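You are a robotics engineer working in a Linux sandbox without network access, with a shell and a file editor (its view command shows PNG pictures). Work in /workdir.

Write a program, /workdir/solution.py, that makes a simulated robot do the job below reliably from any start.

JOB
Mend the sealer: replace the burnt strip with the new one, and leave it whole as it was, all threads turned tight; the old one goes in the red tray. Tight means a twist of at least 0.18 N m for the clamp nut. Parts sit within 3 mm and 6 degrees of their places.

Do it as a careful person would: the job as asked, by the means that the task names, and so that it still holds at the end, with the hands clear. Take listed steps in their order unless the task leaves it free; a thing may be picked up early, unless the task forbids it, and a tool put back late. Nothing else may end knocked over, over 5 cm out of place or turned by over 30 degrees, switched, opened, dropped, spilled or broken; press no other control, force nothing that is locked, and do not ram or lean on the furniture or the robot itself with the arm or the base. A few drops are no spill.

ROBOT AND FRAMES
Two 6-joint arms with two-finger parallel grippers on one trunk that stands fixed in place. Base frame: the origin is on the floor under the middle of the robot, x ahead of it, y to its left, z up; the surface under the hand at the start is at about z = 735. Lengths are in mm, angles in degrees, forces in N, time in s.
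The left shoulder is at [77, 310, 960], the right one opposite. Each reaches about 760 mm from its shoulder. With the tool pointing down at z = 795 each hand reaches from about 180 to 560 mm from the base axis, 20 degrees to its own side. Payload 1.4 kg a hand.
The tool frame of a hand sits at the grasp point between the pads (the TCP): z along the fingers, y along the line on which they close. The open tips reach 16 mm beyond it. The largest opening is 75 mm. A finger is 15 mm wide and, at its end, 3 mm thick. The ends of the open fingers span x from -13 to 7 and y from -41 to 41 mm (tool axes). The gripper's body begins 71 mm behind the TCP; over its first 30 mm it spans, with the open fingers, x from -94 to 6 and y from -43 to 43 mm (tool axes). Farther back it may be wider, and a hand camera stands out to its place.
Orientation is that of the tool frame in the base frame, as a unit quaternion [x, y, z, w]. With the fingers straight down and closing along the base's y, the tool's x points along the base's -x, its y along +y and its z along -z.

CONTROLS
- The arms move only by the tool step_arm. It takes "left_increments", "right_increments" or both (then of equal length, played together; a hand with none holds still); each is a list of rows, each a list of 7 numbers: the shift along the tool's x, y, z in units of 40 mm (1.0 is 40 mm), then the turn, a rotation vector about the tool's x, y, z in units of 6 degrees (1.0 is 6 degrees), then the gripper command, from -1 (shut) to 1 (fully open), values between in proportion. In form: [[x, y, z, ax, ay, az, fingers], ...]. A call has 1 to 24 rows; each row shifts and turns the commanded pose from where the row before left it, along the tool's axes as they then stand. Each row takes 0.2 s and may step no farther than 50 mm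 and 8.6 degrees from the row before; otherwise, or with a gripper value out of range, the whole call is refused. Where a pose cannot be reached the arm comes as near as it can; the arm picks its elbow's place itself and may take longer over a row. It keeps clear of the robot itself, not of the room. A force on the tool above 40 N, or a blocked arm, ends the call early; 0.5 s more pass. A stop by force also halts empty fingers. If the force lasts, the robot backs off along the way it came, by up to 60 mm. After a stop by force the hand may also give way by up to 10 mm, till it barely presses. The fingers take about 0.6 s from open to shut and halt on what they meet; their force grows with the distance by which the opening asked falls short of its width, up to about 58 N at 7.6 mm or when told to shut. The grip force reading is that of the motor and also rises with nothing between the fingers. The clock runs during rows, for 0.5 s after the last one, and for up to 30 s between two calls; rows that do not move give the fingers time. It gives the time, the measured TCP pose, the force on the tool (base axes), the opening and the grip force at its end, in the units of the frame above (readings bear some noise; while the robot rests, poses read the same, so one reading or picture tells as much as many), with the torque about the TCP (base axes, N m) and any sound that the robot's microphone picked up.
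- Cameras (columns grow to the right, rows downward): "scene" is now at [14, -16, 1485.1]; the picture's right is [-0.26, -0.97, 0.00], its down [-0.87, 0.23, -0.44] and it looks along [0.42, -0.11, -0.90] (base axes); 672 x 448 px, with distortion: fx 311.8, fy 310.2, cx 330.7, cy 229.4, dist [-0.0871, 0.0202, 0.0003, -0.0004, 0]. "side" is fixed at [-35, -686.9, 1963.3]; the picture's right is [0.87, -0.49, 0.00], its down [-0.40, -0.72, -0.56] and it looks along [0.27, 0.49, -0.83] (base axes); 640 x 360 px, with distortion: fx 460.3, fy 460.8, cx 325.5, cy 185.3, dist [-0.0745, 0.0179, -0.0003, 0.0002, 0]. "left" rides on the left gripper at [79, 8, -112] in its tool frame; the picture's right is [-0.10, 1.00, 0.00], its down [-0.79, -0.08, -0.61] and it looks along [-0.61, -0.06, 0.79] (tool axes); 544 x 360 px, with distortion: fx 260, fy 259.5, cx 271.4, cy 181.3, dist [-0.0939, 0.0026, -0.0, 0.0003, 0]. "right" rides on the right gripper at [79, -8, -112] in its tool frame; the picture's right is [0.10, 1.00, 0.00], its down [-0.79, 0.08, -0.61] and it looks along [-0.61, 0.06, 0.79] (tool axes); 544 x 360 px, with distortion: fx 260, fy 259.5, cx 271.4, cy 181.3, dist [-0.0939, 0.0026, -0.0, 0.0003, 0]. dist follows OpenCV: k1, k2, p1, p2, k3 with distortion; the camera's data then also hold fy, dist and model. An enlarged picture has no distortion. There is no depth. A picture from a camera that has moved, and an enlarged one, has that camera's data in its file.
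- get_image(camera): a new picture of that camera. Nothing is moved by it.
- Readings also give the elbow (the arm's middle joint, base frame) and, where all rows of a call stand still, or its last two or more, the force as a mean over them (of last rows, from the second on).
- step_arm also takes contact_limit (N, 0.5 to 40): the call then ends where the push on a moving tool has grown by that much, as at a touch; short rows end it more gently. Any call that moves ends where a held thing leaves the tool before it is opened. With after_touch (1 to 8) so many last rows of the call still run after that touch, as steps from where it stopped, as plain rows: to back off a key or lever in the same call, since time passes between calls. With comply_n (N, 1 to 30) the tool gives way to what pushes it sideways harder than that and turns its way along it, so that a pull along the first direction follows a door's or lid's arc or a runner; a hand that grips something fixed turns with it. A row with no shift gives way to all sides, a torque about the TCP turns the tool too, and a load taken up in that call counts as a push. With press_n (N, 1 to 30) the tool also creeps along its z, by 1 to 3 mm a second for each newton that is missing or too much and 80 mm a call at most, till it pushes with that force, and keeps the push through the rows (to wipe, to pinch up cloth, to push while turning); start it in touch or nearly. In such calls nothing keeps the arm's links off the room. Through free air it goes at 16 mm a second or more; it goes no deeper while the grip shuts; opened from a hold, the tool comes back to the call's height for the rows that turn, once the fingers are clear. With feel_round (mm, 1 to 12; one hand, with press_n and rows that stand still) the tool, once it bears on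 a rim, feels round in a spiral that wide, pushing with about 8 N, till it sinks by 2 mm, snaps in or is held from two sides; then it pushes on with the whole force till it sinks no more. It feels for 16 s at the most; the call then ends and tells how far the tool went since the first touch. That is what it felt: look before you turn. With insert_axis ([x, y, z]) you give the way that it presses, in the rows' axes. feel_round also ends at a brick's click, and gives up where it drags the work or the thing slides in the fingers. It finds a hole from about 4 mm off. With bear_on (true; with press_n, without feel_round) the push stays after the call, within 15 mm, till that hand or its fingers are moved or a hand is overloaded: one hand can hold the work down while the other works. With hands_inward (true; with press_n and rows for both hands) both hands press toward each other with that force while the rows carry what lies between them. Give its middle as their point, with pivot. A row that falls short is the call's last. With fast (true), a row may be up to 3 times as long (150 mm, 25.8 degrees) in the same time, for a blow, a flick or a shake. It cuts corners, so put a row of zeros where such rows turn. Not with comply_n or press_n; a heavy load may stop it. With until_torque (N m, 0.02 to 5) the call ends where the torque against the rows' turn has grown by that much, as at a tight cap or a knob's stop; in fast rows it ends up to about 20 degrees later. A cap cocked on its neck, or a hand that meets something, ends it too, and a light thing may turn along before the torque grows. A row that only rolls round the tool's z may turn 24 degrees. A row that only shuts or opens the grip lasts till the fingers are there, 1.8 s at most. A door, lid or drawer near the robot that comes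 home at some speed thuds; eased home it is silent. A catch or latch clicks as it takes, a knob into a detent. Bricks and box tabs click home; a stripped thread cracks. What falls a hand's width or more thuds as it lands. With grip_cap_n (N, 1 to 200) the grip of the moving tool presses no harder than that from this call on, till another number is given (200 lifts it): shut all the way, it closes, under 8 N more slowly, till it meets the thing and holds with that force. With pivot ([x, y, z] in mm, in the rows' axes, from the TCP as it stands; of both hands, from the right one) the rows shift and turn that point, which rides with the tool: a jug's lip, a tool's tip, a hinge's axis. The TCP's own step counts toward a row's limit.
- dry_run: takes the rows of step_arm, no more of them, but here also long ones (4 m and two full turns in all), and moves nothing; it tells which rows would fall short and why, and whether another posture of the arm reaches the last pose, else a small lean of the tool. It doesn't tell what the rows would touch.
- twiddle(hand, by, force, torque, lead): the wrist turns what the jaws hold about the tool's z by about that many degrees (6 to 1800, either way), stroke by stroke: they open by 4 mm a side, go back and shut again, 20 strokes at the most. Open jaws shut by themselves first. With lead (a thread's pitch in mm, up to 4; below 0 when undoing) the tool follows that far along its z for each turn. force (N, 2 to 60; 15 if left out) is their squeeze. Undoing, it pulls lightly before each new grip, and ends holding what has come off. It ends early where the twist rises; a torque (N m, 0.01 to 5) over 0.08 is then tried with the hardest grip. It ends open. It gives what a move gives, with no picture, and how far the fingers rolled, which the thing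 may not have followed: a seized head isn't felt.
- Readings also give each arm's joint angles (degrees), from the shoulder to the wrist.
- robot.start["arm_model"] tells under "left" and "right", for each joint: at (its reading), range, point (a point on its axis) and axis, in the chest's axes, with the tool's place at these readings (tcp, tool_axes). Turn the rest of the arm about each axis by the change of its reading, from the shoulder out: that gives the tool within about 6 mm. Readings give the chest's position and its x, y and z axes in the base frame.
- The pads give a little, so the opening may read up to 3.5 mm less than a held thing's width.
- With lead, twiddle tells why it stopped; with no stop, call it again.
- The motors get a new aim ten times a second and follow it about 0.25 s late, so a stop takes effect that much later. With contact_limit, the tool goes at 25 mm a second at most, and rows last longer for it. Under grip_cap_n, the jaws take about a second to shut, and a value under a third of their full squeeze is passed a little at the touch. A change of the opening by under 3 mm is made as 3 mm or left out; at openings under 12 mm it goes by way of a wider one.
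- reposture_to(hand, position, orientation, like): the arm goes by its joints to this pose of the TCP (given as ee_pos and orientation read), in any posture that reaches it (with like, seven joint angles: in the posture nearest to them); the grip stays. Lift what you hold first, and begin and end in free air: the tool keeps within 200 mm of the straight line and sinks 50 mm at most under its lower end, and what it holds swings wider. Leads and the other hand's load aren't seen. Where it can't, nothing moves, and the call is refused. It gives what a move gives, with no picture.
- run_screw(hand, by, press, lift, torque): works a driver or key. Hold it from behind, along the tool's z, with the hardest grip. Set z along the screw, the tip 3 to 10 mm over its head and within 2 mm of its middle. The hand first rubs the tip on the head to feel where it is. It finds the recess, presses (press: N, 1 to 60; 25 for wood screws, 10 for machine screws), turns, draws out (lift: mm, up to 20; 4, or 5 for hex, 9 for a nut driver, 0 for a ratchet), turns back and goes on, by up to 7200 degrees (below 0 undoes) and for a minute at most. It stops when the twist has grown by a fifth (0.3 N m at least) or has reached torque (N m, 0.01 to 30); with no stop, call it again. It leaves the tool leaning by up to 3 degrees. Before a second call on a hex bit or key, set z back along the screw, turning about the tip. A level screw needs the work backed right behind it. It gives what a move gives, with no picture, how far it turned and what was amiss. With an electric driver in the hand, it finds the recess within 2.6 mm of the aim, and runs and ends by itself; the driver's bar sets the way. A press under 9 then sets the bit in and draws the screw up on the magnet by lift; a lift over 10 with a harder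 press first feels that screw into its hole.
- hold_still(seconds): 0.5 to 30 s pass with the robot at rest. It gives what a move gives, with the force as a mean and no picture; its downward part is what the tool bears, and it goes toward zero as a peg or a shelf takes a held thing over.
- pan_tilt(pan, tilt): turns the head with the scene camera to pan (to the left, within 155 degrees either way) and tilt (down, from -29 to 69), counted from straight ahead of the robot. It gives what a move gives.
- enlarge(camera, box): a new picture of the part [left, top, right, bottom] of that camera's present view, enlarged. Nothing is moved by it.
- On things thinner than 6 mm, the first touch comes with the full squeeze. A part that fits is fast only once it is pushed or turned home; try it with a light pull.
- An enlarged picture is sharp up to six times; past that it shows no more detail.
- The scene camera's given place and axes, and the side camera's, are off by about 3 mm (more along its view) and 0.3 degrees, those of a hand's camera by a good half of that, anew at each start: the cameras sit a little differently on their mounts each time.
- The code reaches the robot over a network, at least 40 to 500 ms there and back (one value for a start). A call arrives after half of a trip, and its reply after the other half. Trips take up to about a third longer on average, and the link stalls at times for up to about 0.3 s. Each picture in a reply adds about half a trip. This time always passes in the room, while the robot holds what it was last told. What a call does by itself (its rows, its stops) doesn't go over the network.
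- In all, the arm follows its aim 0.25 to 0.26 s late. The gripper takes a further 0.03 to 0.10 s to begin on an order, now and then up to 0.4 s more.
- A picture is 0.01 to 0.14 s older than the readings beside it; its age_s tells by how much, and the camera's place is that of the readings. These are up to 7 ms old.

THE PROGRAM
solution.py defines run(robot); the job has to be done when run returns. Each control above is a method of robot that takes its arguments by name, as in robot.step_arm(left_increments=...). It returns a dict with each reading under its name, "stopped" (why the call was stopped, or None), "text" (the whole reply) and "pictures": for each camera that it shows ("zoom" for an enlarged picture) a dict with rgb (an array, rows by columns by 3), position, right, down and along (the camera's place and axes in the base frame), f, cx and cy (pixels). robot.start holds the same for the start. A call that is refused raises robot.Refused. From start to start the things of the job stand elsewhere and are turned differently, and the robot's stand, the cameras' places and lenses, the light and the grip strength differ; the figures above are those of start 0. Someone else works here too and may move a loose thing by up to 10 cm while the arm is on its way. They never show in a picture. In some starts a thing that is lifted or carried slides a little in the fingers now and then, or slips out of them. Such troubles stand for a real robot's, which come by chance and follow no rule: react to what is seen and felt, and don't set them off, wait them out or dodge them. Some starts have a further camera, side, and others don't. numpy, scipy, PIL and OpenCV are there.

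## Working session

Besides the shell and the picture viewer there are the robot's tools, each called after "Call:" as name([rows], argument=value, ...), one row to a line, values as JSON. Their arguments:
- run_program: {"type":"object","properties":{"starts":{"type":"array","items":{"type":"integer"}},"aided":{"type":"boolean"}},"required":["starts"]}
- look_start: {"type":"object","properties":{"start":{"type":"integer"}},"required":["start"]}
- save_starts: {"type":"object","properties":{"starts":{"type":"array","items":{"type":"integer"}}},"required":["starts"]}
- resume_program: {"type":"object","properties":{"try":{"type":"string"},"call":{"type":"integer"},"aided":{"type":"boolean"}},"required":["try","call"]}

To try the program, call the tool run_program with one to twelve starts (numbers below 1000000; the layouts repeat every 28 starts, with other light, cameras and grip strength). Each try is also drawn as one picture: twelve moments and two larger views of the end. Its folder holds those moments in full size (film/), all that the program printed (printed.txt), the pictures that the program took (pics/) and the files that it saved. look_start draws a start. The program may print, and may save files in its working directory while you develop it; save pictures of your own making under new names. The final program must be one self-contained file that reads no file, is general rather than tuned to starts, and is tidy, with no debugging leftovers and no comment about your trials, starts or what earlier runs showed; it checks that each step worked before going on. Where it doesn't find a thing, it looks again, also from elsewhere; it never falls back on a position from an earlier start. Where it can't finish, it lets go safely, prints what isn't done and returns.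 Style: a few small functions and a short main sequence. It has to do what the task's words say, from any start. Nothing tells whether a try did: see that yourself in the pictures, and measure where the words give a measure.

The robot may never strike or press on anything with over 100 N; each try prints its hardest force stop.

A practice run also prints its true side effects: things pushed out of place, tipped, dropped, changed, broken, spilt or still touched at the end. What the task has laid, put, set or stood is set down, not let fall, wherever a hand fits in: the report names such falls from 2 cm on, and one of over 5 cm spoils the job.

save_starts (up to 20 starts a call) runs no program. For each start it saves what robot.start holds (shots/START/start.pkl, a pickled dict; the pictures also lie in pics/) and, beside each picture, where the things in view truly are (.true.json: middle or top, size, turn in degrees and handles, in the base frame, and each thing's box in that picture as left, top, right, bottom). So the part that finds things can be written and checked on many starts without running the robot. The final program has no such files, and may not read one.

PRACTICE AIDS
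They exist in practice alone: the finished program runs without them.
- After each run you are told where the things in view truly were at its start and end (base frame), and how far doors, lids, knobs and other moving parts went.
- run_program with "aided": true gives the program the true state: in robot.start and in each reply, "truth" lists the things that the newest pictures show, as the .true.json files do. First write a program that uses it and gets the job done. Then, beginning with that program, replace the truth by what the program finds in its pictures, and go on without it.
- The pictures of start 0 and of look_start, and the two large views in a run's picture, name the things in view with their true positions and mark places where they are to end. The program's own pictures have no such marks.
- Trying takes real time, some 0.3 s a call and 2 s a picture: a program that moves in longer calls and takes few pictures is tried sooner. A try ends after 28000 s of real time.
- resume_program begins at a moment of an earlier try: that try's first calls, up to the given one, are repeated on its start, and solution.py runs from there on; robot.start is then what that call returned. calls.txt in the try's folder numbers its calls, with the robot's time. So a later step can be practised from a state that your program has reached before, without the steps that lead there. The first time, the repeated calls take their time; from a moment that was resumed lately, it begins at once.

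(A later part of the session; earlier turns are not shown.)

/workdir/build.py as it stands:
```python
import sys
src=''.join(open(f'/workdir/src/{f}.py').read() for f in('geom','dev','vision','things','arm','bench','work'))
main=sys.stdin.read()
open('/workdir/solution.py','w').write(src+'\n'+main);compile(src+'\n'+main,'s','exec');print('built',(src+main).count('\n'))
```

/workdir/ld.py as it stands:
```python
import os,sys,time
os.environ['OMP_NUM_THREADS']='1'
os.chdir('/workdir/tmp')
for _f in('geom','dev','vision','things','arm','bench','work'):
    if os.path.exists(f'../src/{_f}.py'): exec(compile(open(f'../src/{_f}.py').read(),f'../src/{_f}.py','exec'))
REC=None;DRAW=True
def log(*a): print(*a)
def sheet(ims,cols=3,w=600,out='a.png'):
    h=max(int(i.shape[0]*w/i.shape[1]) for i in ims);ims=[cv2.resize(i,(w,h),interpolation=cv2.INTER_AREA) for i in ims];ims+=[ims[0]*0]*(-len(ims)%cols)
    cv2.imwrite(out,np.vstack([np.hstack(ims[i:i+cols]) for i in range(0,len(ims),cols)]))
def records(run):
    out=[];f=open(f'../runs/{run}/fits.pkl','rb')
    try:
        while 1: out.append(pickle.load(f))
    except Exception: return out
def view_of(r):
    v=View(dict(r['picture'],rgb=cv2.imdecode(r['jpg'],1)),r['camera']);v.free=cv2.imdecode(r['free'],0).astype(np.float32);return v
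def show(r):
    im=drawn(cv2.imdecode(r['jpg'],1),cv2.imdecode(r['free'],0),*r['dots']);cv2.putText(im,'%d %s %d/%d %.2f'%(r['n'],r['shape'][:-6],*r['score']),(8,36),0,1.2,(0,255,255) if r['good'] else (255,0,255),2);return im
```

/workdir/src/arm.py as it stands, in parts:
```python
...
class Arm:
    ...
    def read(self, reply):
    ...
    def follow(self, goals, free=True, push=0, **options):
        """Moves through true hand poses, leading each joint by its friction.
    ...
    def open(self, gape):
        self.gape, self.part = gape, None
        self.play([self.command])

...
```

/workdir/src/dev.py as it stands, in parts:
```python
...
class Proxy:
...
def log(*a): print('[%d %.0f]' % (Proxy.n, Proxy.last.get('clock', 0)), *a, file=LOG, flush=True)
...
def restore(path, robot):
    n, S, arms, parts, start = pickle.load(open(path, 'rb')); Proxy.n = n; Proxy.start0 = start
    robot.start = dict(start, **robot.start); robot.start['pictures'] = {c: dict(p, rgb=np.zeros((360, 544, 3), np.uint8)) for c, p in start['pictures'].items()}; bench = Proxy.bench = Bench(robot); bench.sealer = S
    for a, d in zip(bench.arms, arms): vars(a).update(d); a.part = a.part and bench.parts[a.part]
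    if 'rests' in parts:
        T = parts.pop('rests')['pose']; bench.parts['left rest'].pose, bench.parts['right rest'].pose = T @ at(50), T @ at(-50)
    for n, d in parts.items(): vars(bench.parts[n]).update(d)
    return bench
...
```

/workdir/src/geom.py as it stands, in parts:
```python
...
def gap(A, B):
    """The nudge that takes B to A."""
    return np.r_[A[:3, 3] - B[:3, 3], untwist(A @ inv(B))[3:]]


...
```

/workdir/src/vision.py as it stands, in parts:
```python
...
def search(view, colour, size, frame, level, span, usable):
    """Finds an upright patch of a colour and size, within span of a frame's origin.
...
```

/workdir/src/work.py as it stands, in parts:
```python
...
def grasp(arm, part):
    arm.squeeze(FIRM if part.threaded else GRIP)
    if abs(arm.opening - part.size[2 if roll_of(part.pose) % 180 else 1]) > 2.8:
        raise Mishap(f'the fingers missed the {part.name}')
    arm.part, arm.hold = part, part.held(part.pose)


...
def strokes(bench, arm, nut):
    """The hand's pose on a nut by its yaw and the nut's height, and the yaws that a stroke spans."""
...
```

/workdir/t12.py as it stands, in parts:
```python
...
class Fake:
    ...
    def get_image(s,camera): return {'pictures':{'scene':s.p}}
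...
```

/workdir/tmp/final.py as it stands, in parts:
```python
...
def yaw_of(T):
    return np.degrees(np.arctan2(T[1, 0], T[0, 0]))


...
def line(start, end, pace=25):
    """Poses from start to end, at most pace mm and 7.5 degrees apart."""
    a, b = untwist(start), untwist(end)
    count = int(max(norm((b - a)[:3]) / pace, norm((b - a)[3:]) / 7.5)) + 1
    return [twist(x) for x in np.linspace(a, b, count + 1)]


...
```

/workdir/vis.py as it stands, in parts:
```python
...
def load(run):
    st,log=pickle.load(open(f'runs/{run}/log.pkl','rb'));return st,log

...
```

```bash
cd /workdir && cat > t25.py <<'EOF'
import re,glob,numpy as np
for f in sorted(glob.glob('runs/02[0-3]*/log.txt')):
    part=None;last=None
    for l in open(f):
        if ' MOVE ' in l: part=l.split('MOVE ')[1][:22];last=None
        m=re.search(r'hold \[([^\]]*)\]',l)
        if m:
            v=np.array(m.group(1).split(),float)
            if last is not None:
                d=v-last
                rnd='nut' in part or 'collar' in part
                if np.abs(d[:3]).max()>2.2 or (not rnd and np.abs(d[3:]).max()>2.5): print(f[5:18],l.split(']')[0],part,d.round(1))
            last=v
EOF
python3 t25.py
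```

```text
020_start4/lo [565 776 right collar seat righ [ 3.  -0.8  0.1  0.2 12.9  0. ]
020_start6/lo [374 595 burnt strip tray left  [-2.7  0.3  1.   0.4  2.  -0.4]
020_start8/lo [278 465 cover mat right [ 0.   [ 0.4  0.2 -0.4  0.1  3.9 -0. ]
021_start333/ [333 567 new strip seat right [ [-0.2 -0.1 -0.2  0.2  3.8  0.1]
021_start41/l [345 551 burnt strip tray left  [-0.9  0.  -0.3 -0.1  2.9 -0.1]
023_start781/ [308 518 burnt strip tray left  [-0.1  0.1 -0.4  0.1  3.5 -0.1]
```

```bash
cd /workdir && grep -H "STOP" runs/0[12]*/log.txt | grep -v "torque grew" | grep -v "^runs/02[456]" | cut -c6-200 | head -40; grep -E "MOVE|MISHAP|STOP|twist|stroke " runs/023_start850/log.txt | cut -c1-200 | sed -n '8,100p'
```

```text
020_start2/log.txt:[49 64] STOP out of reach ['clock: 63.5', 'right hand out of reach, approached as far as the arm can: row 2 (row 2: joint 4 at its end (1 is at the shoulder); short by 12.0 mm 
020_start2/log.txt:[70 91] STOP out of reach ['clock: 90.9', 'right hand out of reach, approached as far as the arm can: row 2 (row 2: joint 4 at its end (1 is at the shoulder); short by 12.0 mm 
020_start2/log.txt:[91 118] STOP out of reach ['clock: 118.3', 'right hand out of reach, approached as far as the arm can: row 1 (row 1: joint 4 at its end (1 is at the shoulder); short by 6.0 mm
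020_start2/log.txt:[112 146] STOP out of reach ['clock: 145.8', 'right hand out of reach, approached as far as the arm can: row 2 (row 2: joint 4 at its end (1 is at the shoulder); short by 10.0 
020_start2/log.txt:[130 170] STOP out of reach ['clock: 170.0', 'right hand out of reach, approached as far as the arm can: row 1 (row 1: joint 4 at its end (1 is at the shoulder); short by 7.0 m
020_start2/log.txt:[173 226] STOP out of reach ['clock: 225.9', 'right hand out of reach, approached as far as the arm can: row 2 (row 2: joint 4 at its end (1 is at the shoulder); short by 11.0 
020_start2/log.txt:[190 250] STOP out of reach ['clock: 249.7', 'right hand out of reach, approached as far as the arm can: row 1 (row 1: joint 4 at its end (1 is at the shoulder); short by 9.0 m
020_start6/log.txt:[601 840] STOP out of reach ['clock: 839.7', 'left hand out of reach, approached as far as the arm can: row 3 (row 3: joint 4 at its end (1 is at the shoulder); short by 7.0 mm
020_start6/log.txt:[604 842] STOP out of reach ['clock: 842.4', 'left hand out of reach, approached as far as the arm can: row 1 (row 1: joint 4 at its end (1 is at the shoulder); short by 7.0 mm
020_start6/log.txt:[754 1064] STOP out of reach ['clock: 1064.5', "left hand out of reach, approached as far as the arm can: row 2 (row 2: the arm can't take that pose from this posture; short by
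020_start7/log.txt:[300 510] STOP stopped in row 8 (left hand): the held thing left the tool; the commanded pose is now the measured one ['clock: 510.3', "left joints allow a turn about the tool'
021_start102/log.txt:[307 572] STOP out of reach ['clock: 572.2', "left hand out of reach, approached as far as the arm can: row 4 (row 4: the arm would meet the robot's body; short by 19.0 mm an
021_start102/log.txt:[335 612] STOP out of reach ['clock: 611.9', "left hand out of reach, approached as far as the arm can: row 4 (row 4: the arm would meet the robot's body; short by 16.0 mm an
021_start102/log.txt:[364 653] STOP out of reach ['clock: 652.8', "left hand out of reach, approached as far as the arm can: row 4 (row 4: the arm would meet the robot's body; short by 10.0 mm an
021_start102/log.txt:[366 655] STOP out of reach ['clock: 654.8', "left hand out of reach, approached as far as the arm can: row 1 (row 1: the arm would meet the robot's body; short by 9.0 mm and
021_start102/log.txt:[369 658] STOP out of reach ['clock: 658.1', "left hand out of reach, approached as far as the arm can: row 1 (row 1: the arm would meet the robot's body; short by 14.0 mm an
021_start102/log.txt:[370 659] STOP out of reach ['clock: 659.1', "left hand out of reach, approached as far as the arm can: row 1 (row 1: the arm would meet the robot's body; short by 13.0 mm an
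021_start102/log.txt:[371 660] STOP out of reach ['clock: 660.2', "left hand out of reach, approached as far as the arm can: row 1 (row 1: the arm would meet the robot's body; short by 27.0 mm an
021_start102/log.txt:[374 664] STOP out of reach ['clock: 663.5', "left hand out of reach, approached as far as the arm can: row 1 (row 1: the arm would meet the robot's body; short by 15.0 mm an
021_start102/log.txt:[375 664] STOP out of reach ['clock: 664.5', "left hand out of reach, approached as far as the arm can: row 1 (row 1: the arm would meet the robot's body; short by 25.0 mm an
021_start102/log.txt:[378 668] STOP out of reach ['clock: 667.9', "left hand out of reach, approached as far as the arm can: row 1 (row 1: the arm would meet the robot's body; short by 15.0 mm an
021_start102/log.txt:[379 669] STOP out of reach ['clock: 669.4', "left hand out of reach, approached as far as the arm can: row 1 (row 1: the arm would meet the robot's body; short by 26.0 mm an
021_start102/log.txt:[382 673] STOP out of reach ['clock: 672.7', "left hand out of reach, approached as far as the arm can: row 1 (row 1: the arm would meet the robot's body; short by 14.0 mm an
021_start102/log.txt:[383 674] STOP out of reach ['clock: 674.3', "left hand out of reach, approached as far as the arm can: row 1 (row 1: the arm would meet the robot's body; short by 26.0 mm an
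021_start102/log.txt:[386 678] STOP out of reach ['clock: 677.6', "left hand out of reach, approached as far as the arm can: row 1 (row 1: the arm would meet the robot's body; short by 14.0 mm an
021_start102/log.txt:[387 679] STOP out of reach ['clock: 679.2', "left hand out of reach, approached as far as the arm can: row 1 (row 1: the arm would meet the robot's body; short by 27.0 mm an
021_start102/log.txt:[390 682] STOP out of reach ['clock: 682.4', "left hand out of reach, approached as far as the arm can: row 1 (row 1: the arm would meet the robot's body; short by 14.0 mm an
021_start102/log.txt:[391 684] STOP out of reach ['clock: 683.5', "left hand out of reach, approached as far as the arm can: row 1 (row 1: the arm would meet the robot's body; short by 26.0 mm an
021_start102/log.txt:[394 687] STOP out of reach ['clock: 686.8', "left hand out of reach, approached as far as the arm can: row 1 (row 1: the arm would meet the robot's body; short by 14.0 mm an
021_start102/log.txt:[395 688] STOP out of reach ['clock: 687.9', "left hand out of reach, approached as far as the arm can: row 1 (row 1: the arm would meet the robot's body; short by 27.0 mm an
021_start102/log.txt:[396 689] STOP out of reach ['clock: 689.0', "left hand out of reach, approached as far as the arm can: row 1 (row 1: the arm would meet the robot's body; short by 28.0 mm an
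021_start58/log.txt:[318 620] STOP stopped in row 1 (left hand): the held thing left the tool; the commanded pose is now the measured one ['clock: 620.1', "left joints allow a turn about the tool
023_start102/log.txt:[353 636] STOP stopped in row 4 (right hand): the held thing left the tool; the commanded pose is now the measured one ['clock: 635.5', "right joints allow a turn about the t
023_start781/log.txt:[328 544] STOP stopped in row 9 (right hand): the held thing left the tool; the commanded pose is now the measured one ['clock: 543.6', "right joints allow a turn about the t
023_start850/log.txt:[797 1200] STOP stopped in row 16 (left hand): the force on the tool passed its limit at 47 N (the readings are from after the stop); the commanded pose is now the measured o
[68 112] CHECKPOINT stroke call 68
[73 123] CHECKPOINT stroke call 73
[78 134] CHECKPOINT stroke call 78
[86 148] CHECKPOINT stroke call 86
[94 162] CHECKPOINT stroke call 94
[102 175] CHECKPOINT stroke call 102
[112 191] CHECKPOINT stroke call 112
[129 214] MOVE left nut mat left [ -0.5  120.    -0.24] [ -0.84 200.    -0.24] True
[141 236] CHECKPOINT stroke call 141
[146 246] CHECKPOINT stroke call 146
[151 257] CHECKPOINT stroke call 151
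[156 267] CHECKPOINT stroke call 156
[161 278] CHECKPOINT stroke call 161
[166 288] CHECKPOINT stroke call 166
[171 300] CHECKPOINT stroke call 171
[176 310] CHECKPOINT stroke call 176
[181 321] CHECKPOINT stroke call 181
[188 335] CHECKPOINT stroke call 188
[195 349] CHECKPOINT stroke call 195
[202 362] CHECKPOINT stroke call 202
[209 375] CHECKPOINT stroke call 209
[225 395] MOVE left collar mat left [ -0.5  120.   -90.24] [-60.84 199.75  -0.24] True
[245 420] MOVE right collar mat right [   0.5  -120.     89.76] [ -59.16 -200.25   -0.24] True
[265 446] MOVE cover mat right [ 0.  0. 90.] [-100.     -0.42   90.  ] True
[284 468] MOVE burnt strip tray left [  0.   0. -90.] [-33.39 329.86   0.  ] True
[312 501] MOVE new strip seat right [-130.85 -274.55   90.  ] [ 0.  0. 90.] True
[350 537] MOVE cover seat right [-101.05   -1.98   89.77] [ 0.  0. 90.] True
[402 578] MOVE right collar seat right [ -57.14 -198.41   -0.24] [   0.5  -120.     89.76] True
[407 583] MISHAP the right collar has been moved
[410 587] MOVE right collar seat right [  -2.68 -250.32   -0.24] [   0.5  -120.     89.76] True
[446 617] MOVE left collar seat left [-60.65 198.35  -0.24] [ -0.5  120.   -90.24] True
[491 659] MOVE left nut seat left [  1.08 199.54  -0.24] [ -0.5  120.    -0.24] True
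[525 692]    stroke 105 0.3 False [ 0.   -0.33  0.05] [-7.1  2.5  0.6] 25.2
[530 698] CHECKPOINT stroke call 530
[532 705]    stroke 175 0.8 False [ 0.02 -0.07  0.08] [-5.9  2.4 -0.8] 25.6
[537 711] CHECKPOINT stroke call 537
[539 718]    stroke 175 1.3 False [ 0.03 -0.38  0.04] [-7.   3.4 -0.2] 25.6
[543 723] CHECKPOINT stroke call 543
[545 730]    stroke 175 1.8 False [ 0.02 -0.1   0.06] [-5.5  1.5  0.4] 25.6
[549 735] CHECKPOINT stroke call 549
[551 742]    stroke 175 2.2 False [ 0.03 -0.23  0.02] [-8.7  2.5  0.2] 25.9
[555 747] CHECKPOINT stroke call 555
[557 755]    stroke 175 2.7 False [ 0.07 -0.07  0.05] [-1.5 -0.6  2.4] 25.6
[561 760] CHECKPOINT stroke call 561
[563 767]    stroke 176 3.2 False [ 0.03 -0.39  0.04] [-6.7  0.7  0.3] 25.6
[567 772] CHECKPOINT stroke call 567
[569 779]    stroke 176 3.7 False [ 0.   -0.05  0.05] [-5.9 -0.2  0.6] 25.2
[573 784] CHECKPOINT stroke call 573
[575 791]    stroke 175 4.2 False [-0.05 -0.23  0.01] [-6.3  1.4  0.1] 25.6
[579 796] CHECKPOINT stroke call 579
[581 803]    stroke 175 4.7 False [0.22 0.3  0.12] [-3.3 -0.5  0.7] 25.6
[585 808] CHECKPOINT stroke call 585
[587 815]    stroke 175 5.2 False [-0.01 -0.03  0.07] [-7.4  1.8  1.1] 25.9
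[592 821] CHECKPOINT stroke call 592
[594 828]    stroke 176 5.6 False [-0.11 -0.31  0.03] [-7.6  1.3  0. ] 25.6
[603 841] CHECKPOINT stroke call 603
[604 843] MISHAP the fingers missed the left nut
[607 847] MOVE left nut seat left [ -0.5  120.    -0.24] [ -0.5  120.    -0.24] True
[627 873] CHECKPOINT stroke call 627
[633 886] CHECKPOINT stroke call 633
[638 897] CHECKPOINT stroke call 638
[643 908] CHECKPOINT stroke call 643
[648 920] CHECKPOINT stroke call 648
[653 932] CHECKPOINT stroke call 653
[658 943] CHECKPOINT stroke call 658
[665 957] CHECKPOINT stroke call 665
[673 972] CHECKPOINT stroke call 673
[680 986] CHECKPOINT stroke call 680
[687 1000] CHECKPOINT stroke call 687
[694 1014] CHECKPOINT stroke call 694
[722 1053]    stroke 105 0.3 False [-0.06 -0.23  0.09] [-5.4  1.6  0.9] 25.2
[728 1060] CHECKPOINT stroke call 728
[730 1066]    stroke 175 0.8 False [ 0.05 -0.09  0.09] [-6.2  1.8  0.4] 25.6
[734 1072] CHECKPOINT stroke call 734
[736 1079]    stroke 175 1.3 False [-0.01 -0.05  0.08] [-8.1  2.8  1.1] 25.6
[741 1085] CHECKPOINT stroke call 741
[743 1092]    stroke 174 1.7 False [0.2  0.33 0.08] [ 0.5 -1.9  1.6] 25.6
[747 1097] CHECKPOINT stroke call 747
[749 1104]    stroke 175 2.2 False [0.04 0.29 0.03] [-1.9 -0.4  1.1] 25.6
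[753 1109] CHECKPOINT stroke call 753
[755 1116]    stroke 176 2.7 False [ 0.04 -0.23  0.1 ] [-2.9 -0.4  0.9] 25.6
[759 1121] CHECKPOINT stroke call 759
[761 1128]    stroke 176 3.2 False [-0.04 -0.29  0.1 ] [-1.1 -0.6  2.7] 25.2
[765 1134] CHECKPOINT stroke call 765
[767 1140]    stroke 175 3.7 False [0.06 0.17 0.07] [-4.6  0.1 -0.3] 25.6
[771 1145] CHECKPOINT stroke call 771
[773 1153]    stroke 175 4.2 False [-0.03  0.04  0.08] [-1.4 -1.3  0. ] 25.6
[777 1158] CHECKPOINT stroke call 777
[779 1165]    stroke 175 4.7 False [-0.09 -0.19  0.12] [ 1.  -1.7 -0.3] 25.9
[783 1170] CHECKPOINT stroke call 783
[785 1176]    stroke 176 5.2 False [ 0.02 -0.47  0.06] [-3.9  0.2  0.2] 25.6
[789 1182] CHECKPOINT stroke call 789
[791 1189]    stroke 176 5.6 False [-0.14 -0.58  0.07] [-9.9  2.   1.4] 25.6
```

```bash
cd /workdir && awk -F'[][ ]' '$2>=579 && $2<=628' runs/023_start850/log.txt | sed 's/  */ /g' | cut -c1-200; echo; awk -F'[][ ]' '$2>=783 && $2<=850' runs/023_start850/log.txt | sed 's/  */ /g'| cut -c1-330
```

```text
[579 796] look [ 0.01 -0.84 0.64 0.01 -0.03 -0.05] tip [ -0.8 120.61 23.48] sd [0.38 0.57 0.19]
[579 796] settle 0 [ 0.18 -0.86 -0.6 -0.15 -0.13 -0.04]
[579 796] nut ERR [1. 0. 0.31] yaw 0.0 TRUE [ -1. 120. 16.5] yaw -175.0 tilt 0
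[579 796] CHECKPOINT stroke call 579
[580 798] squeeze 25.6
[581 803] stroke 175 4.7 False [0.22 0.3 0.12] [-3.3 -0.5 0.7] 25.6
[584 808] settle 0 [-0.14 1.42 -0.82 0.25 0.29 0.06]
[585 808] look [-0.55 0.68 -0.37 0.08 0.01 -0.02] tip [ -0.92 119.26 22.78] sd [0.37 0.56 0.18]
[585 808] settle 0 [ 0.44 0.91 -0.46 0.19 0.28 0.07]
[585 808] nut ERR [ 1. 0. -0.17] yaw 0.0 TRUE [ -1. 120. 16.5] yaw 10.0 tilt 0
[585 808] CHECKPOINT stroke call 585
[586 810] squeeze 25.9
[587 815] stroke 175 5.2 False [-0.01 -0.03 0.07] [-7.4 1.8 1.1] 25.9
[591 821] settle 1 [ 0.79 0.94 1.8 0.03 -0.14 0.04]
[592 821] look [ 0.2 -0.06 -0.43 0.01 -0.04 0.02] tip [ -1.1 119. 19.61] sd [0.37 0.67 0.18]
[592 821] settle 0 [ 0.62 0.98 2.2 0.03 -0.11 0.04]
[592 821] nut ERR [1. 0. 0.34] yaw 0.0 TRUE [ -1. 120. 15.5] yaw -165.0 tilt 0
[592 821] CHECKPOINT stroke call 592
[593 823] squeeze 25.6
[594 828] stroke 176 5.6 False [-0.11 -0.31 0.03] [-7.6 1.3 0. ] 25.6
[599 836] settle 1 [27.28 14.75 0.08 2.13 -5.48 2.08]
[600 836] look [-5.17 -1.31 0.56 -0.09 0.71 -0.32] tip [-32.96 103.94 21.83] sd [0.44 0.89 0.19]
[603 841] settle 2 [-23.51 -15.62 -5.13 -3.22 5.54 -1.33]
[603 841] nut ERR [ 1. 0. -0.15] yaw 0.0 TRUE [ -1. 120. 15.5] yaw 28.0 tilt 0
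[603 841] CHECKPOINT stroke call 603
[604 843] squeeze 0.0
[604 843] MISHAP the fingers missed the left nut
[607 847] MOVE left nut seat left [ -0.5 120. -0.24] [ -0.5 120. -0.24] True
[614 857] settle 5 [-15.08 -4.31 -2.43 -0.86 3.68 -0.99]
[615 857] look [ 3.98 5.6 0.84 -0.35 -0.49 0.75] tip [ 18.55 129.91 69.28] sd [0.63 0.23 0.28]
[616 857] found left nut [ -0.5 120.07 16.03 0.16 0.3 -0.24] True ERR [0.05 0.05 0.53] yaw 0.0 TRUE [ 0. 120. 15.5] yaw 27.0 tilt 0 slid -0.28233120270806467
[616 857] strokes left -105 70
[618 861] look [ 1.73 -1.61 -0.64 -0.03 -0.17 -0.3 ] tip [ 16.57 125.72 58.19] sd [0.33 0.45 0.27]
[621 868] look [ 1.84 1.25 -0.41 -0.15 0.5 -0.14] tip [ 10.14 124.97 56.76] sd [0.18 0.28 0.32]
[625 872] settle 1 [-1.34 -1.83 1.72 -0.22 0.18 -0.34]
[626 872] look [ 0.94 0.57 -0.41 -0.08 0.03 0.1 ] tip [ 1.77 122.4 19.9 ] sd [0.14 0.21 0.26]
[627 873] settle 1 [-1.25 -0.25 1.63 0.21 0.08 -0.23]
[627 873] nut ERR [0. 0. 0.53] yaw 0.0 TRUE [ 0. 120. 15.5] yaw 27.0 tilt 0
[627 873] CHECKPOINT stroke call 627
[628 874] squeeze 25.6

[783 1170] look [-0.66 -0.37 -0.15 0.07 0.05 -0.05] tip [ -1.34 119.46 22.95] sd [0.37 0.57 0.18]
[783 1170] settle 0 [ 0.79 0.43 -0.58 0.06 0.23 -0.42]
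[783 1170] nut ERR [ 1. 0. -0.17] yaw 0.0 TRUE [ -1. 120. 16.5] yaw 16.0 tilt 0
[783 1170] CHECKPOINT stroke call 783
[784 1171] squeeze 25.6
[785 1176] stroke 176 5.2 False [ 0.02 -0.47 0.06] [-3.9 0.2 0.2] 25.6
[788 1182] settle 0 [ 0.85 0.51 -0.72 -0.11 -0.12 0.44]
[789 1182] look [ 0.46 0.1 0.13 0.01 -0.07 0.06] tip [ -0.89 119.58 22.69] sd [0.37 0.67 0.18]
[789 1182] settle 0 [ 0.4 0.45 -0.86 -0.1 -0.06 0.4 ]
[789 1182] nut ERR [1. 0. 0.35] yaw 0.0 TRUE [ -1. 120. 15.5] yaw -160.0 tilt 0
[789 1182] CHECKPOINT stroke call 789
[790 1183] squeeze 25.6
[791 1189] stroke 176 5.6 False [-0.14 -0.58 0.07] [-9.9 2. 1.4] 25.6
[794 1194] settle 0 [ 0.26 0.97 0.66 0.08 -0.05 0.08]
[795 1194] look [ 0.08 -0.52 0.13 0.02 -0.01 -0.01] tip [ -0.68 118.5 20.82] sd [0.36 0.7 0.18]
[795 1194] settle 0 [ 0.15 1.31 0.55 0.06 -0.05 0.08]
[795 1194] nut ERR [ 1. 0. -0.14] yaw 0.0 TRUE [ -1. 120. 15.5] yaw 26.0 tilt 0
[795 1194] CHECKPOINT stroke call 795
[796 1195] squeeze 25.2
[797 1200] STOP stopped in row 16 (left hand): the force on the tool passed its limit at 47 N (the readings are from after the stop); the commanded pose is now the measured one ['clock: 1200.1', "left joints allow a turn about the tool's z of: [110.0, -130.0]", 'stops so far: 1, the hardest at 47 N', 'stopped in row 16 (left han
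[797 1200] stroke 111 6.0 True [ 0.05 -0.22 -0.02] [-0.7 0.2 2.5] 25.9
[798 1201] twist [ 0.4 -0.31 0.05] [-7.7 1.5 1.3]
[803 1207] settle 1 [ 0.32 -0.95 3.43 -0.13 -0.19 0.03]
[804 1207] look [ 2.37 -0.17 0.14 0.27 0.17 0.2 ] tip [ 1.54 120.78 17.76] sd [0.36 1.55 0.17]
[805 1208] settle 1 [-1. -0.17 2.75 -0.17 0.07 -0.16]
[805 1208] nut ERR [4. 0. 0.55] yaw 0.0 TRUE [ -4. 120. 14.5] yaw -71.0 tilt 0
[805 1208] CHECKPOINT stroke call 805
[806 1209] squeeze 25.6
[807 1212] STOP stopped in row 8 (left hand): the torque grew by the amount asked; the commanded pose is now the measured one ['clock: 1212.2', "left joints allow a turn about the tool's z of: [170.0, -60.0]", 'stops so far: 1, the hardest at 47 N', 'stopped in row 8 (left hand): the torque grew by the amount asked; the commande
[807 1212] stroke 51 6.1 True [0.32 0.25 0.01] [-1. 1. -0.7] 25.6
[808 1213] twist [0.2 0.16 0.26] [ 5.4 -4.3 0.4]
[813 1218] settle 1 [-1.05 -1.13 -1.69 0.04 -0.18 -0.28]
[814 1218] look [ 0.34 0.06 0.44 -0.11 0.08 -0.24] tip [ 0.88 121.19 23.13] sd [0.41 0.64 0.21]
[816 1220] settle 2 [ 0.62 -0.6 0.8 -0.04 -0.04 0.08]
[816 1220] nut ERR [4. 0. 0.5] yaw 0.0 TRUE [ -4. 120. 14.5] yaw -121.0 tilt 0
[816 1220] CHECKPOINT stroke call 816
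[817 1221] squeeze 25.6
[818 1222] STOP stopped in row 2 (left hand): the torque grew by the amount asked; the commanded pose is now the measured one ['clock: 1222.2', "left joints allow a turn about the tool's z of: [230.0, -10.0]", 'stops so far: 1, the hardest at 47 N', 'stopped in row 2 (left hand): the torque grew by the amount asked; the commande
[818 1222] stroke 3 6.2 True [ 0.18 0.33 -0.12] [-3.7 2.3 -1.9] 25.2
[819 1223] twist [-0.05 0.08 0.26] [ 6. -4.1 1.2]
[822 1226] settle 0 [-0.79 0.12 -1.47 -0.06 0.05 -0.89]
[823 1226] look [ 0.19 0.11 -0.16 -0.02 0.15 -0.03] tip [ 0.48 119.99 22.31] sd [0.37 0.7 0.19]
[823 1226] settle 0 [-0.86 0.1 -1.34 -0.06 -0.03 -0.88]
[823 1226] nut ERR [4. 0. 0.5] yaw 0.0 TRUE [ -4. 120. 14.5] yaw -128.0 tilt 0
[823 1226] CHECKPOINT stroke call 823
[824 1227] squeeze 25.6
[825 1228] STOP stopped in row 2 (left hand): the torque grew by the amount asked; the commanded pose is now the measured one ['clock: 1228.1', "left joints allow a turn about the tool's z of: [230.0, -10.0]", 'stops so far: 1, the hardest at 47 N', 'stopped in row 2 (left hand): the torque grew by the amount asked; the commande
[825 1228] stroke 2 6.3 True [ 0.05 0.02 -0.1 ] [ 2.9 -1.2 -0.1] 25.2
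[826 1229] twist [0.45 0.88 0.63] [ 9.1 -6.8 1. ]
[831 1234] look [-0.92 0.45 -0.66 0.34 0.08 0.1 ] tip [ -2.04 119.94 63.55] sd [0.55 0.51 0.35]
[832 1234] found left nut [ -0.97 120.24 14.82 0.21 0.14 -0.24] True ERR [3.55 0.22 0.32] yaw 0.0 TRUE [ -4. 120. 14.5] yaw -129.0 tilt 0 slid -1.4768643768419452
[832 1234] CHECKPOINT moved left nut call 832
[832 1234] MOVE right nut seat right [ 1.52 -201.57 -0.24] [ 0.5 -120. -0.24] True
[835 1243] settle 1 [ 0.76 -1.01 -0.28 -0.08 -0.02 -0.17]
[836 1243] look [ 1.31 -0.1 1. 0.04 0.03 -0.2 ] tip [ 2.06 -200.66 -5.72] sd [0.31 0.24 0.27]
[837 1243] found right nut [ 2.36 -201.61 -58. -0.11 -0.12 -0.24] False ERR [0.49 0.39 0.5 ] yaw 0.0 TRUE [ 1. -202. -58.5] yaw -15.0 tilt 0 slid -0.3484906805189212
[838 1245] settle 1 [-0.33 -0.24 -0.95 -0.02 0.03 0.09]
[839 1245] look [ 0.26 0.35 0.34 0.11 0.12 -0.05] tip [ 2.93 -201.01 -35.71] sd [0.31 0.26 0.28]
[840 1245] found right nut [ 2.36 -201.34 -58. -0.07 0.02 -0.24] False ERR [0.52 0.66 0.5 ] yaw 0.0 TRUE [ 1. -202. -58.5] yaw -15.0 tilt 0 slid -0.6366661958116993
[841 1246] settle 1 [ 0.19 -0.17 -0.25 -0.13 -0.03 0.13]
[842 1248] squeeze 25.2
[843 1250] pull [ 0.65 -0.05 44.23] [-0.6 0.2 -3.1] 25.2
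[844 1250] hold [ 0.41 -0.92 -0.45 -0.38 -0.11 -0. ] ERR [0.46 0.81 0.44] yaw 0.0 TRUE [ 2. -203. -14.5] yaw -15.0 tilt 0
[844 1250] CHECKPOINT picked call 844
[846 1253] look [ 0.17 -0.27 -0.57 0.1 -0.04 0.06] tip [ 2.09 -119.44 68.03] sd [0.46 0.25 0.29]
[847 1253] hold [ 0.65 -0.85 -0.58 -0.07 0.14 -0. ] ERR [ 1.19 -0.23 0.06] yaw 0.0 TRUE [ 1. -120. 61.5] yaw -14.0 tilt 1
```

```bash
cd /workdir && sed -n '590,606p;794,802p' runs/023_start850/calls.txt | cut -c1-250
```

```text
590 820.1 s step_arm
591 820.9 s step_arm
592 821.0 s get_image
593 822.8 s step_arm
594 828.2 s step_arm
595 829.0 s step_arm
596 829.8 s step_arm
597 833.0 s step_arm
598 834.7 s step_arm
599 836.3 s step_arm
600 836.4 s get_image
601 838.3 s step_arm
602 839.7 s step_arm
603 841.1 s step_arm
604 842.8 s step_arm
605 843.9 s step_arm
606 845.1 s step_arm
794 1193.8 s step_arm
795 1194.0 s get_image
796 1195.2 s step_arm
797 1200.1 s step_arm
798 1200.9 s step_arm
799 1201.7 s step_arm
800 1202.8 s step_arm
801 1205.2 s step_arm
802 1206.0 s step_arm
```

```bash
cd /workdir && sed -n '582,590p;786,793p' runs/023_start850/calls.txt | tr '\n' ';'; cat > solution.py <<'EOF'
def run(robot):
    print(robot.start['text'])
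    r = robot.step_arm(left_increments=[[0,0,0,0,0,0,.12]]*2)
    print([l for l in r['text'].split('\n') if not l.startswith(('right_','chest','head'))])
EOF
```

```text
582 804.1 s step_arm;583 805.1 s step_arm;584 808.3 s step_arm;585 808.4 s get_image;586 809.6 s step_arm;587 815.0 s step_arm;588 815.9 s step_arm;589 816.9 s step_arm;590 820.1 s step_arm;786 1177.3 s step_arm;787 1178.3 s step_arm;788 1181.5 s step_arm;789 1181.6 s get_image;790 1183.4 s step_arm;791 1188.8 s step_arm;792 1189.6 s step_arm;793 1190.6 s step_arm;
```

Call:
resume_program(try="023_start850", call=597, aided=true)

```text
start 850: the program ran to its end; ended at 834 s after 1 calls; force stops 0; side effects: sealer cover is still touched; sealer nut0 is still touched; picture: runs/027_start850/film.png
truly, at the start (base frame, mm): new strip middle [310.0, -320.0, 759.0], turned -90.0 degrees; strip cover middle [445.0, -50.0, 811.0], turned -90.0 degrees; clamp collar middle [445.0, 70.0, 813.0], turned -90.0 degrees; clamp collar middle [445.0, -170.0, 813.0], turned -90.0 degrees; clamp nut middle [445.0, 70.0, 826.0], turned -90.0 degrees; clamp nut middle [445.0, -170.0, 826.0], turned -90.0 degrees; red tray top [415.0, 280.0, 750.0], turned -90.0 degrees; green work board middle [395.0, -50.0, 744.0], turned -90.0 degrees; bag sealer middle [462.0, -50.0, 810.0], turned -90.0 degrees; scrap tray middle [415.0, 280.0, 759.0], turned -90.0 degrees; sealer leaflet middle [670.0, -50.0, 868.0], turned -90.0 degrees
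truly, at the end (base frame, mm): new strip middle [445.0, -49.0, 809.0], turned -90.0 degrees; strip cover middle [446.0, -49.0, 811.0], turned -90.0 degrees; clamp collar middle [445.0, 71.0, 814.0], turned 162.0 degrees; clamp collar middle [445.0, -169.0, 814.0], turned -111.0 degrees; clamp nut middle [444.0, 70.0, 827.0], turned 17.0 degrees; clamp nut middle [446.0, -252.0, 753.0], turned -15.0 degrees; burnt strip middle [418.0, 280.0, 755.0], turned 0.0 degrees; red tray top [415.0, 280.0, 750.0], turned -90.0 degrees; bag sealer middle [462.0, -50.0, 810.0], turned -90.0 degrees; green work board middle [395.0, -50.0, 744.0], turned -90.0 degrees; scrap tray middle [415.0, 280.0, 759.0], turned -90.0 degrees; sealer leaflet middle [670.0, -50.0, 868.0], turned -90.0 degrees
clock: 833.0
left_ee_pos: [412.5, 56.9, 832.9]
left_orientation: [-0.548, 0.824, 0.124, 0.071]
left_force: [-6.3, -0.8, 1.4]
left_moment: [-0.05, 0.02, -0.17]
left_opening: 41.4
left_gripper_force: 0.0
left_joint angles: [34.0, 48.4, 0.0, 69.0, 72.9, 102.9, 102.4]
left_elbow: [240.0, 179.1, 1135.1]
right_ee_pos: [287.7, -487.7, 993.6]
right_orientation: [0.035, 0.984, -0.006, 0.174]
right_force: [0.3, 1.1, -0.7]
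right_moment: [0.0, 0.0, 0.02]
right_opening: 42.5
right_gripper_force: 0.1
right_joint angles: [-41.3, -2.2, 0.0, 103.1, 62.9, 78.1, -35.5]
right_elbow: [68.0, -307.0, 1224.1]
left joints allow a turn about the tool's z of: [230.0, -10.0]
chest position: [-0.2, -0.3, 960.1]
chest axes: [[1.0, 0.0, 0.0001], [0.0, 1.0, 0.0001], [-0.0001, -0.0001, 1.0]]
head pan, tilt: [-5.9, 58.1]
['clock: 834.0', 'left_ee_pos: [412.6, 56.9, 833.0]', 'left_orientation: [-0.548, 0.824, 0.124, 0.071]', 'left_force: [-7.8, -1.4, 0.1]', 'left_mean force: [-7.6, -1.1, -0.01]', 'left_moment: [-0.11, -0.02, -0.11]', 'left_opening: 41.4', 'left_gripper_force: 0.1', 'left_joint angles: [34.0, 48.3, 0.0, 69.0, 72.9, 102.9, 102.4]', 'left_elbow: [240.0, 179.1, 1135.1]', "left joints allow a turn about the tool's z of: [230.0, -10.0]"]
```

View /workdir/runs/027_start850/film.png

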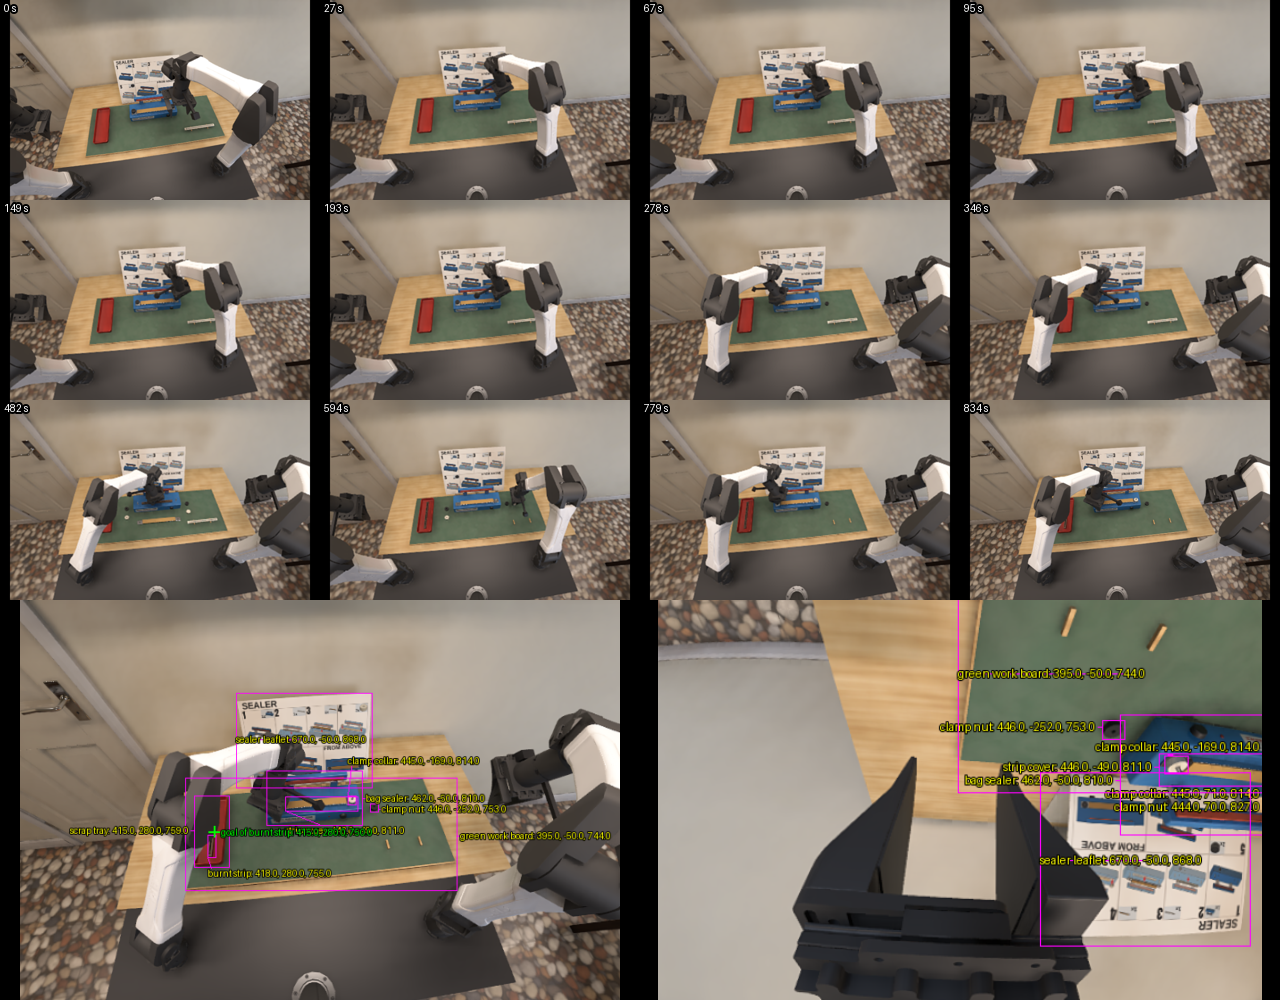

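```bash
cd /workdir; cat > t26.py <<'EOF'
exec(open('/workdir/ld.py').read())
for n in (579,585,592,603,783,789,795,805):
    _,S,arms,parts,st=pickle.load(open(f'../runs/023_start850/ck_{n}.pkl','rb'));a=arms[0]
    print(n,a['joints'],'read',a['reading'][:3,3],'cmd-read',gap(a['command'],a['reading']),'F',a['force'])
print(a['range'].T)
EOF
python3 t26.py
```

```text
579 [ 32.1  48.1  67.9  70.2 108.9 103.9] read [447.29  79.57 822.65] cmd-read [ 1.04  0.63 -2.5  -0.03  0.24  0.44] F [-7.8  5.9 -0.3]
585 [ 32.2  47.8  68.6  69.3 108.8 103.9] read [447.65  77.25 822.33] cmd-read [ 0.9   2.26 -2.87  0.17  0.46  0.52] F [ 2.4 -2.3  0.6]
592 [ 32.4  48.4  68.2  69.6 108.8 103.9] read [447.25  77.27 819.63] cmd-read [ 1.53  0.18  4.13 -0.18 -0.59  0.02] F [ 2.2 -1.8 -1.2]
603 [ 30.8  48.2  67.4  66.9 114.9 104.5] read [476.97  94.46 826.2 ] cmd-read [-28.34 -16.5   -8.59  -3.02   6.51  -1.61] F [ 1.2 -1.6  0.9]
783 [ 32.3  47.7  68.7  69.5 108.8 104.4] read [446.89  78.39 822.44] cmd-read [ 1.04  1.59 -2.84  0.1   0.45  0.26] F [0.2 0.2 0.8]
789 [ 32.2  48.1  68.2  69.8 108.9 103.6] read [446.82  78.31 822.14] cmd-read [ 1.35  1.69 -2.85 -0.01  0.25  0.71] F [-3.2  1.4 -0.7]
795 [ 32.2  48.3  68.1  69.7 108.7 103.9] read [446.94  77.76 820.13] cmd-read [ 1.05  1.91 -2.15  0.08  0.29  0.52] F [-3.8  1.1 -1.2]
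805 [ 32.3  47.9  69.5  68.5 108.8 103.9] read [446.11  79.28 817.34] cmd-read [-1.9  -2.48  3.73 -0.38 -0.17 -0.41] F [ 3.5 -0.4 -0.3]
[[-148.  -88.   20.  -88.    2. -118.]
 [ 173.  118.  175.   88.  178.  118.]]
```

```bash
cd /workdir && cat > tmp/m.txt <<'EOF'
def run(robot):
    robot=Proxy(robot);bench=restore('/workdir/runs/023_start850/ck_795.pkl',robot);arm=bench.arms[0];nut=bench.parts['left nut']
    grasp(arm,nut)
    hand,last,first=strokes(bench,arm,nut);yaw=lambda: yaw_of(inv(bench.sealer)@arm.hand())
    way=line(hand(yaw(),.4),hand(last,.4))[1:]
    for k in range(10,22,1):
        st=arm.follow(way[:10] if k==10 else way[k-1:k],free=False,push=3,until_torque=.3)
        log(k,round(yaw()),gap(arm.hand(),bench.sealer)[:3],arm.joints,arm.force,arm.moment,arm.opening,st)
        if st: break
    robot.get_image(camera='scene');robot.get_image(camera='left')
EOF
python3 build.py < tmp/m.txt
```

```text
built 1372
```

Call:
resume_program(try="023_start850", call=795, aided=true)

```text
start 850: the program ran to its end; ended at 1207 s after 15 calls; force stops 0; side effects: sealer collar0 is still touched; sealer nut0 is still touched; picture: runs/028_start850/film.png
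truly, at the start (base frame, mm): new strip middle [310.0, -320.0, 759.0], turned -90.0 degrees; strip cover middle [445.0, -50.0, 811.0], turned -90.0 degrees; clamp collar middle [445.0, 70.0, 813.0], turned -90.0 degrees; clamp collar middle [445.0, -170.0, 813.0], turned -90.0 degrees; clamp nut middle [445.0, 70.0, 826.0], turned -90.0 degrees; clamp nut middle [445.0, -170.0, 826.0], turned -90.0 degrees; red tray top [415.0, 280.0, 750.0], turned -90.0 degrees; green work board middle [395.0, -50.0, 744.0], turned -90.0 degrees; bag sealer middle [462.0, -50.0, 810.0], turned -90.0 degrees; scrap tray middle [415.0, 280.0, 759.0], turned -90.0 degrees; sealer leaflet middle [670.0, -50.0, 868.0], turned -90.0 degrees
truly, at the end (base frame, mm): new strip middle [445.0, -49.0, 809.0], turned -90.0 degrees; strip cover middle [445.0, -51.0, 811.0], turned -90.0 degrees; clamp collar middle [444.0, 70.0, 813.0], turned 148.0 degrees; clamp collar middle [444.0, -170.0, 813.0], turned -111.0 degrees; clamp nut middle [444.0, 70.0, 826.0], turned -127.0 degrees; clamp nut middle [446.0, -252.0, 753.0], turned -15.0 degrees; burnt strip middle [418.0, 280.0, 755.0], turned 0.0 degrees; red tray top [415.0, 280.0, 750.0], turned -90.0 degrees; bag sealer middle [461.0, -49.0, 810.0], turned -90.0 degrees; green work board middle [395.0, -50.0, 744.0], turned -90.0 degrees; scrap tray middle [415.0, 280.0, 759.0], turned -90.0 degrees; sealer leaflet middle [670.0, -50.0, 868.0], turned -90.0 degrees
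```

```bash
cd /workdir && cut -c1-260 runs/028_start850/log.txt | sed 's/  */ /g'; grep "^\[797.*STOP" runs/023_start850/log.txt | cut -c300-1200
```

```text
[796 1195] squeeze 25.2
[796 1195] strokes left -105 70
[797 1198] 10 -3 [ -0.98 116.79 20.9 ] [31. 36.8 89.1 37.3 98.4 27.9] [ 2.1 -2.8 1.1] [0.39 0.12 0.09] 25.2 False
[798 1199] 11 -10 [ -0.91 116.75 21.04] [30.8 36.4 89.8 35.9 96.1 20.9] [ 4.6 -4.3 2.9] [0.13 0.2 0.08] 25.2 False
[799 1200] 12 -18 [ -1.01 116.64 20.78] [30.4 36.1 90.6 34.7 93.4 13.6] [ 1.7 -2.4 1.1] [0.18 0.21 0.08] 25.2 False
[800 1200] 13 -25 [ -1.11 116.21 20.93] [30.1 36.1 90.6 34.5 90.7 6.4] [ 1.3 -2.6 0. ] [-0.02 -0.14 0.09] 25.2 False
[801 1201] 14 -32 [ -1.11 116.14 20.92] [29.7 36. 90.6 34.4 88. -0.6] [ 5.7 -5.9 0.9] [0.41 0.2 0.12] 25.2 False
[802 1202] 15 -39 [ -1.18 115.66 20.6 ] [29.4 36.1 90.6 34.5 85.3 -7.8] [-0.1 -2.2 0. ] [0.31 0.02 0.16] 25.2 False
[803 1203] 16 -47 [ -1.16 115.44 20.39] [ 29. 36.2 90.5 35. 82.6 -15.1] [-3.6 -1.5 0.7] [0.26 0.01 0.15] 25.2 False
[804 1204] 17 -53 [ -1.39 115.45 20.31] [ 28.7 36.6 89.8 36.2 80.2 -21.9] [-6.2 1. 0.7] [-0.03 -0.09 0.12] 25.2 False
[805 1204] 18 -61 [ -1.64 115.14 20.54] [ 28.4 37. 88.9 37.7 77.7 -29.1] [-1.2 -1.7 -1.3] [0.23 0.12 0.23] 25.2 False
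[806 1205] 19 -67 [ -1.75 114.95 20.29] [ 28.1 37.8 87.5 39.9 75.6 -36. ] [-5.5 1.4 0.1] [ 0.03 -0.18 0.24] 25.2 False
[807 1206] 20 -75 [ -1.62 114.85 20.32] [ 27.9 38.8 85.6 42.8 73.6 -43.8] [-6. 1.5 0.3] [-0.01 -0.18 0.22] 25.2 False
[808 1207] 21 -82 [ -1.63 114.93 20.27] [ 27.6 39.7 83.9 45.7 71.8 -51.3] [-10.4 1.4 -0.8] [ 0.02 -0.76 0.35] 25.2 False
', 'stopped in row 16 (left hand): the force on the tool passed its limit at 47 N (the readings are from after the stop); the commanded pose is now the measured one']
```

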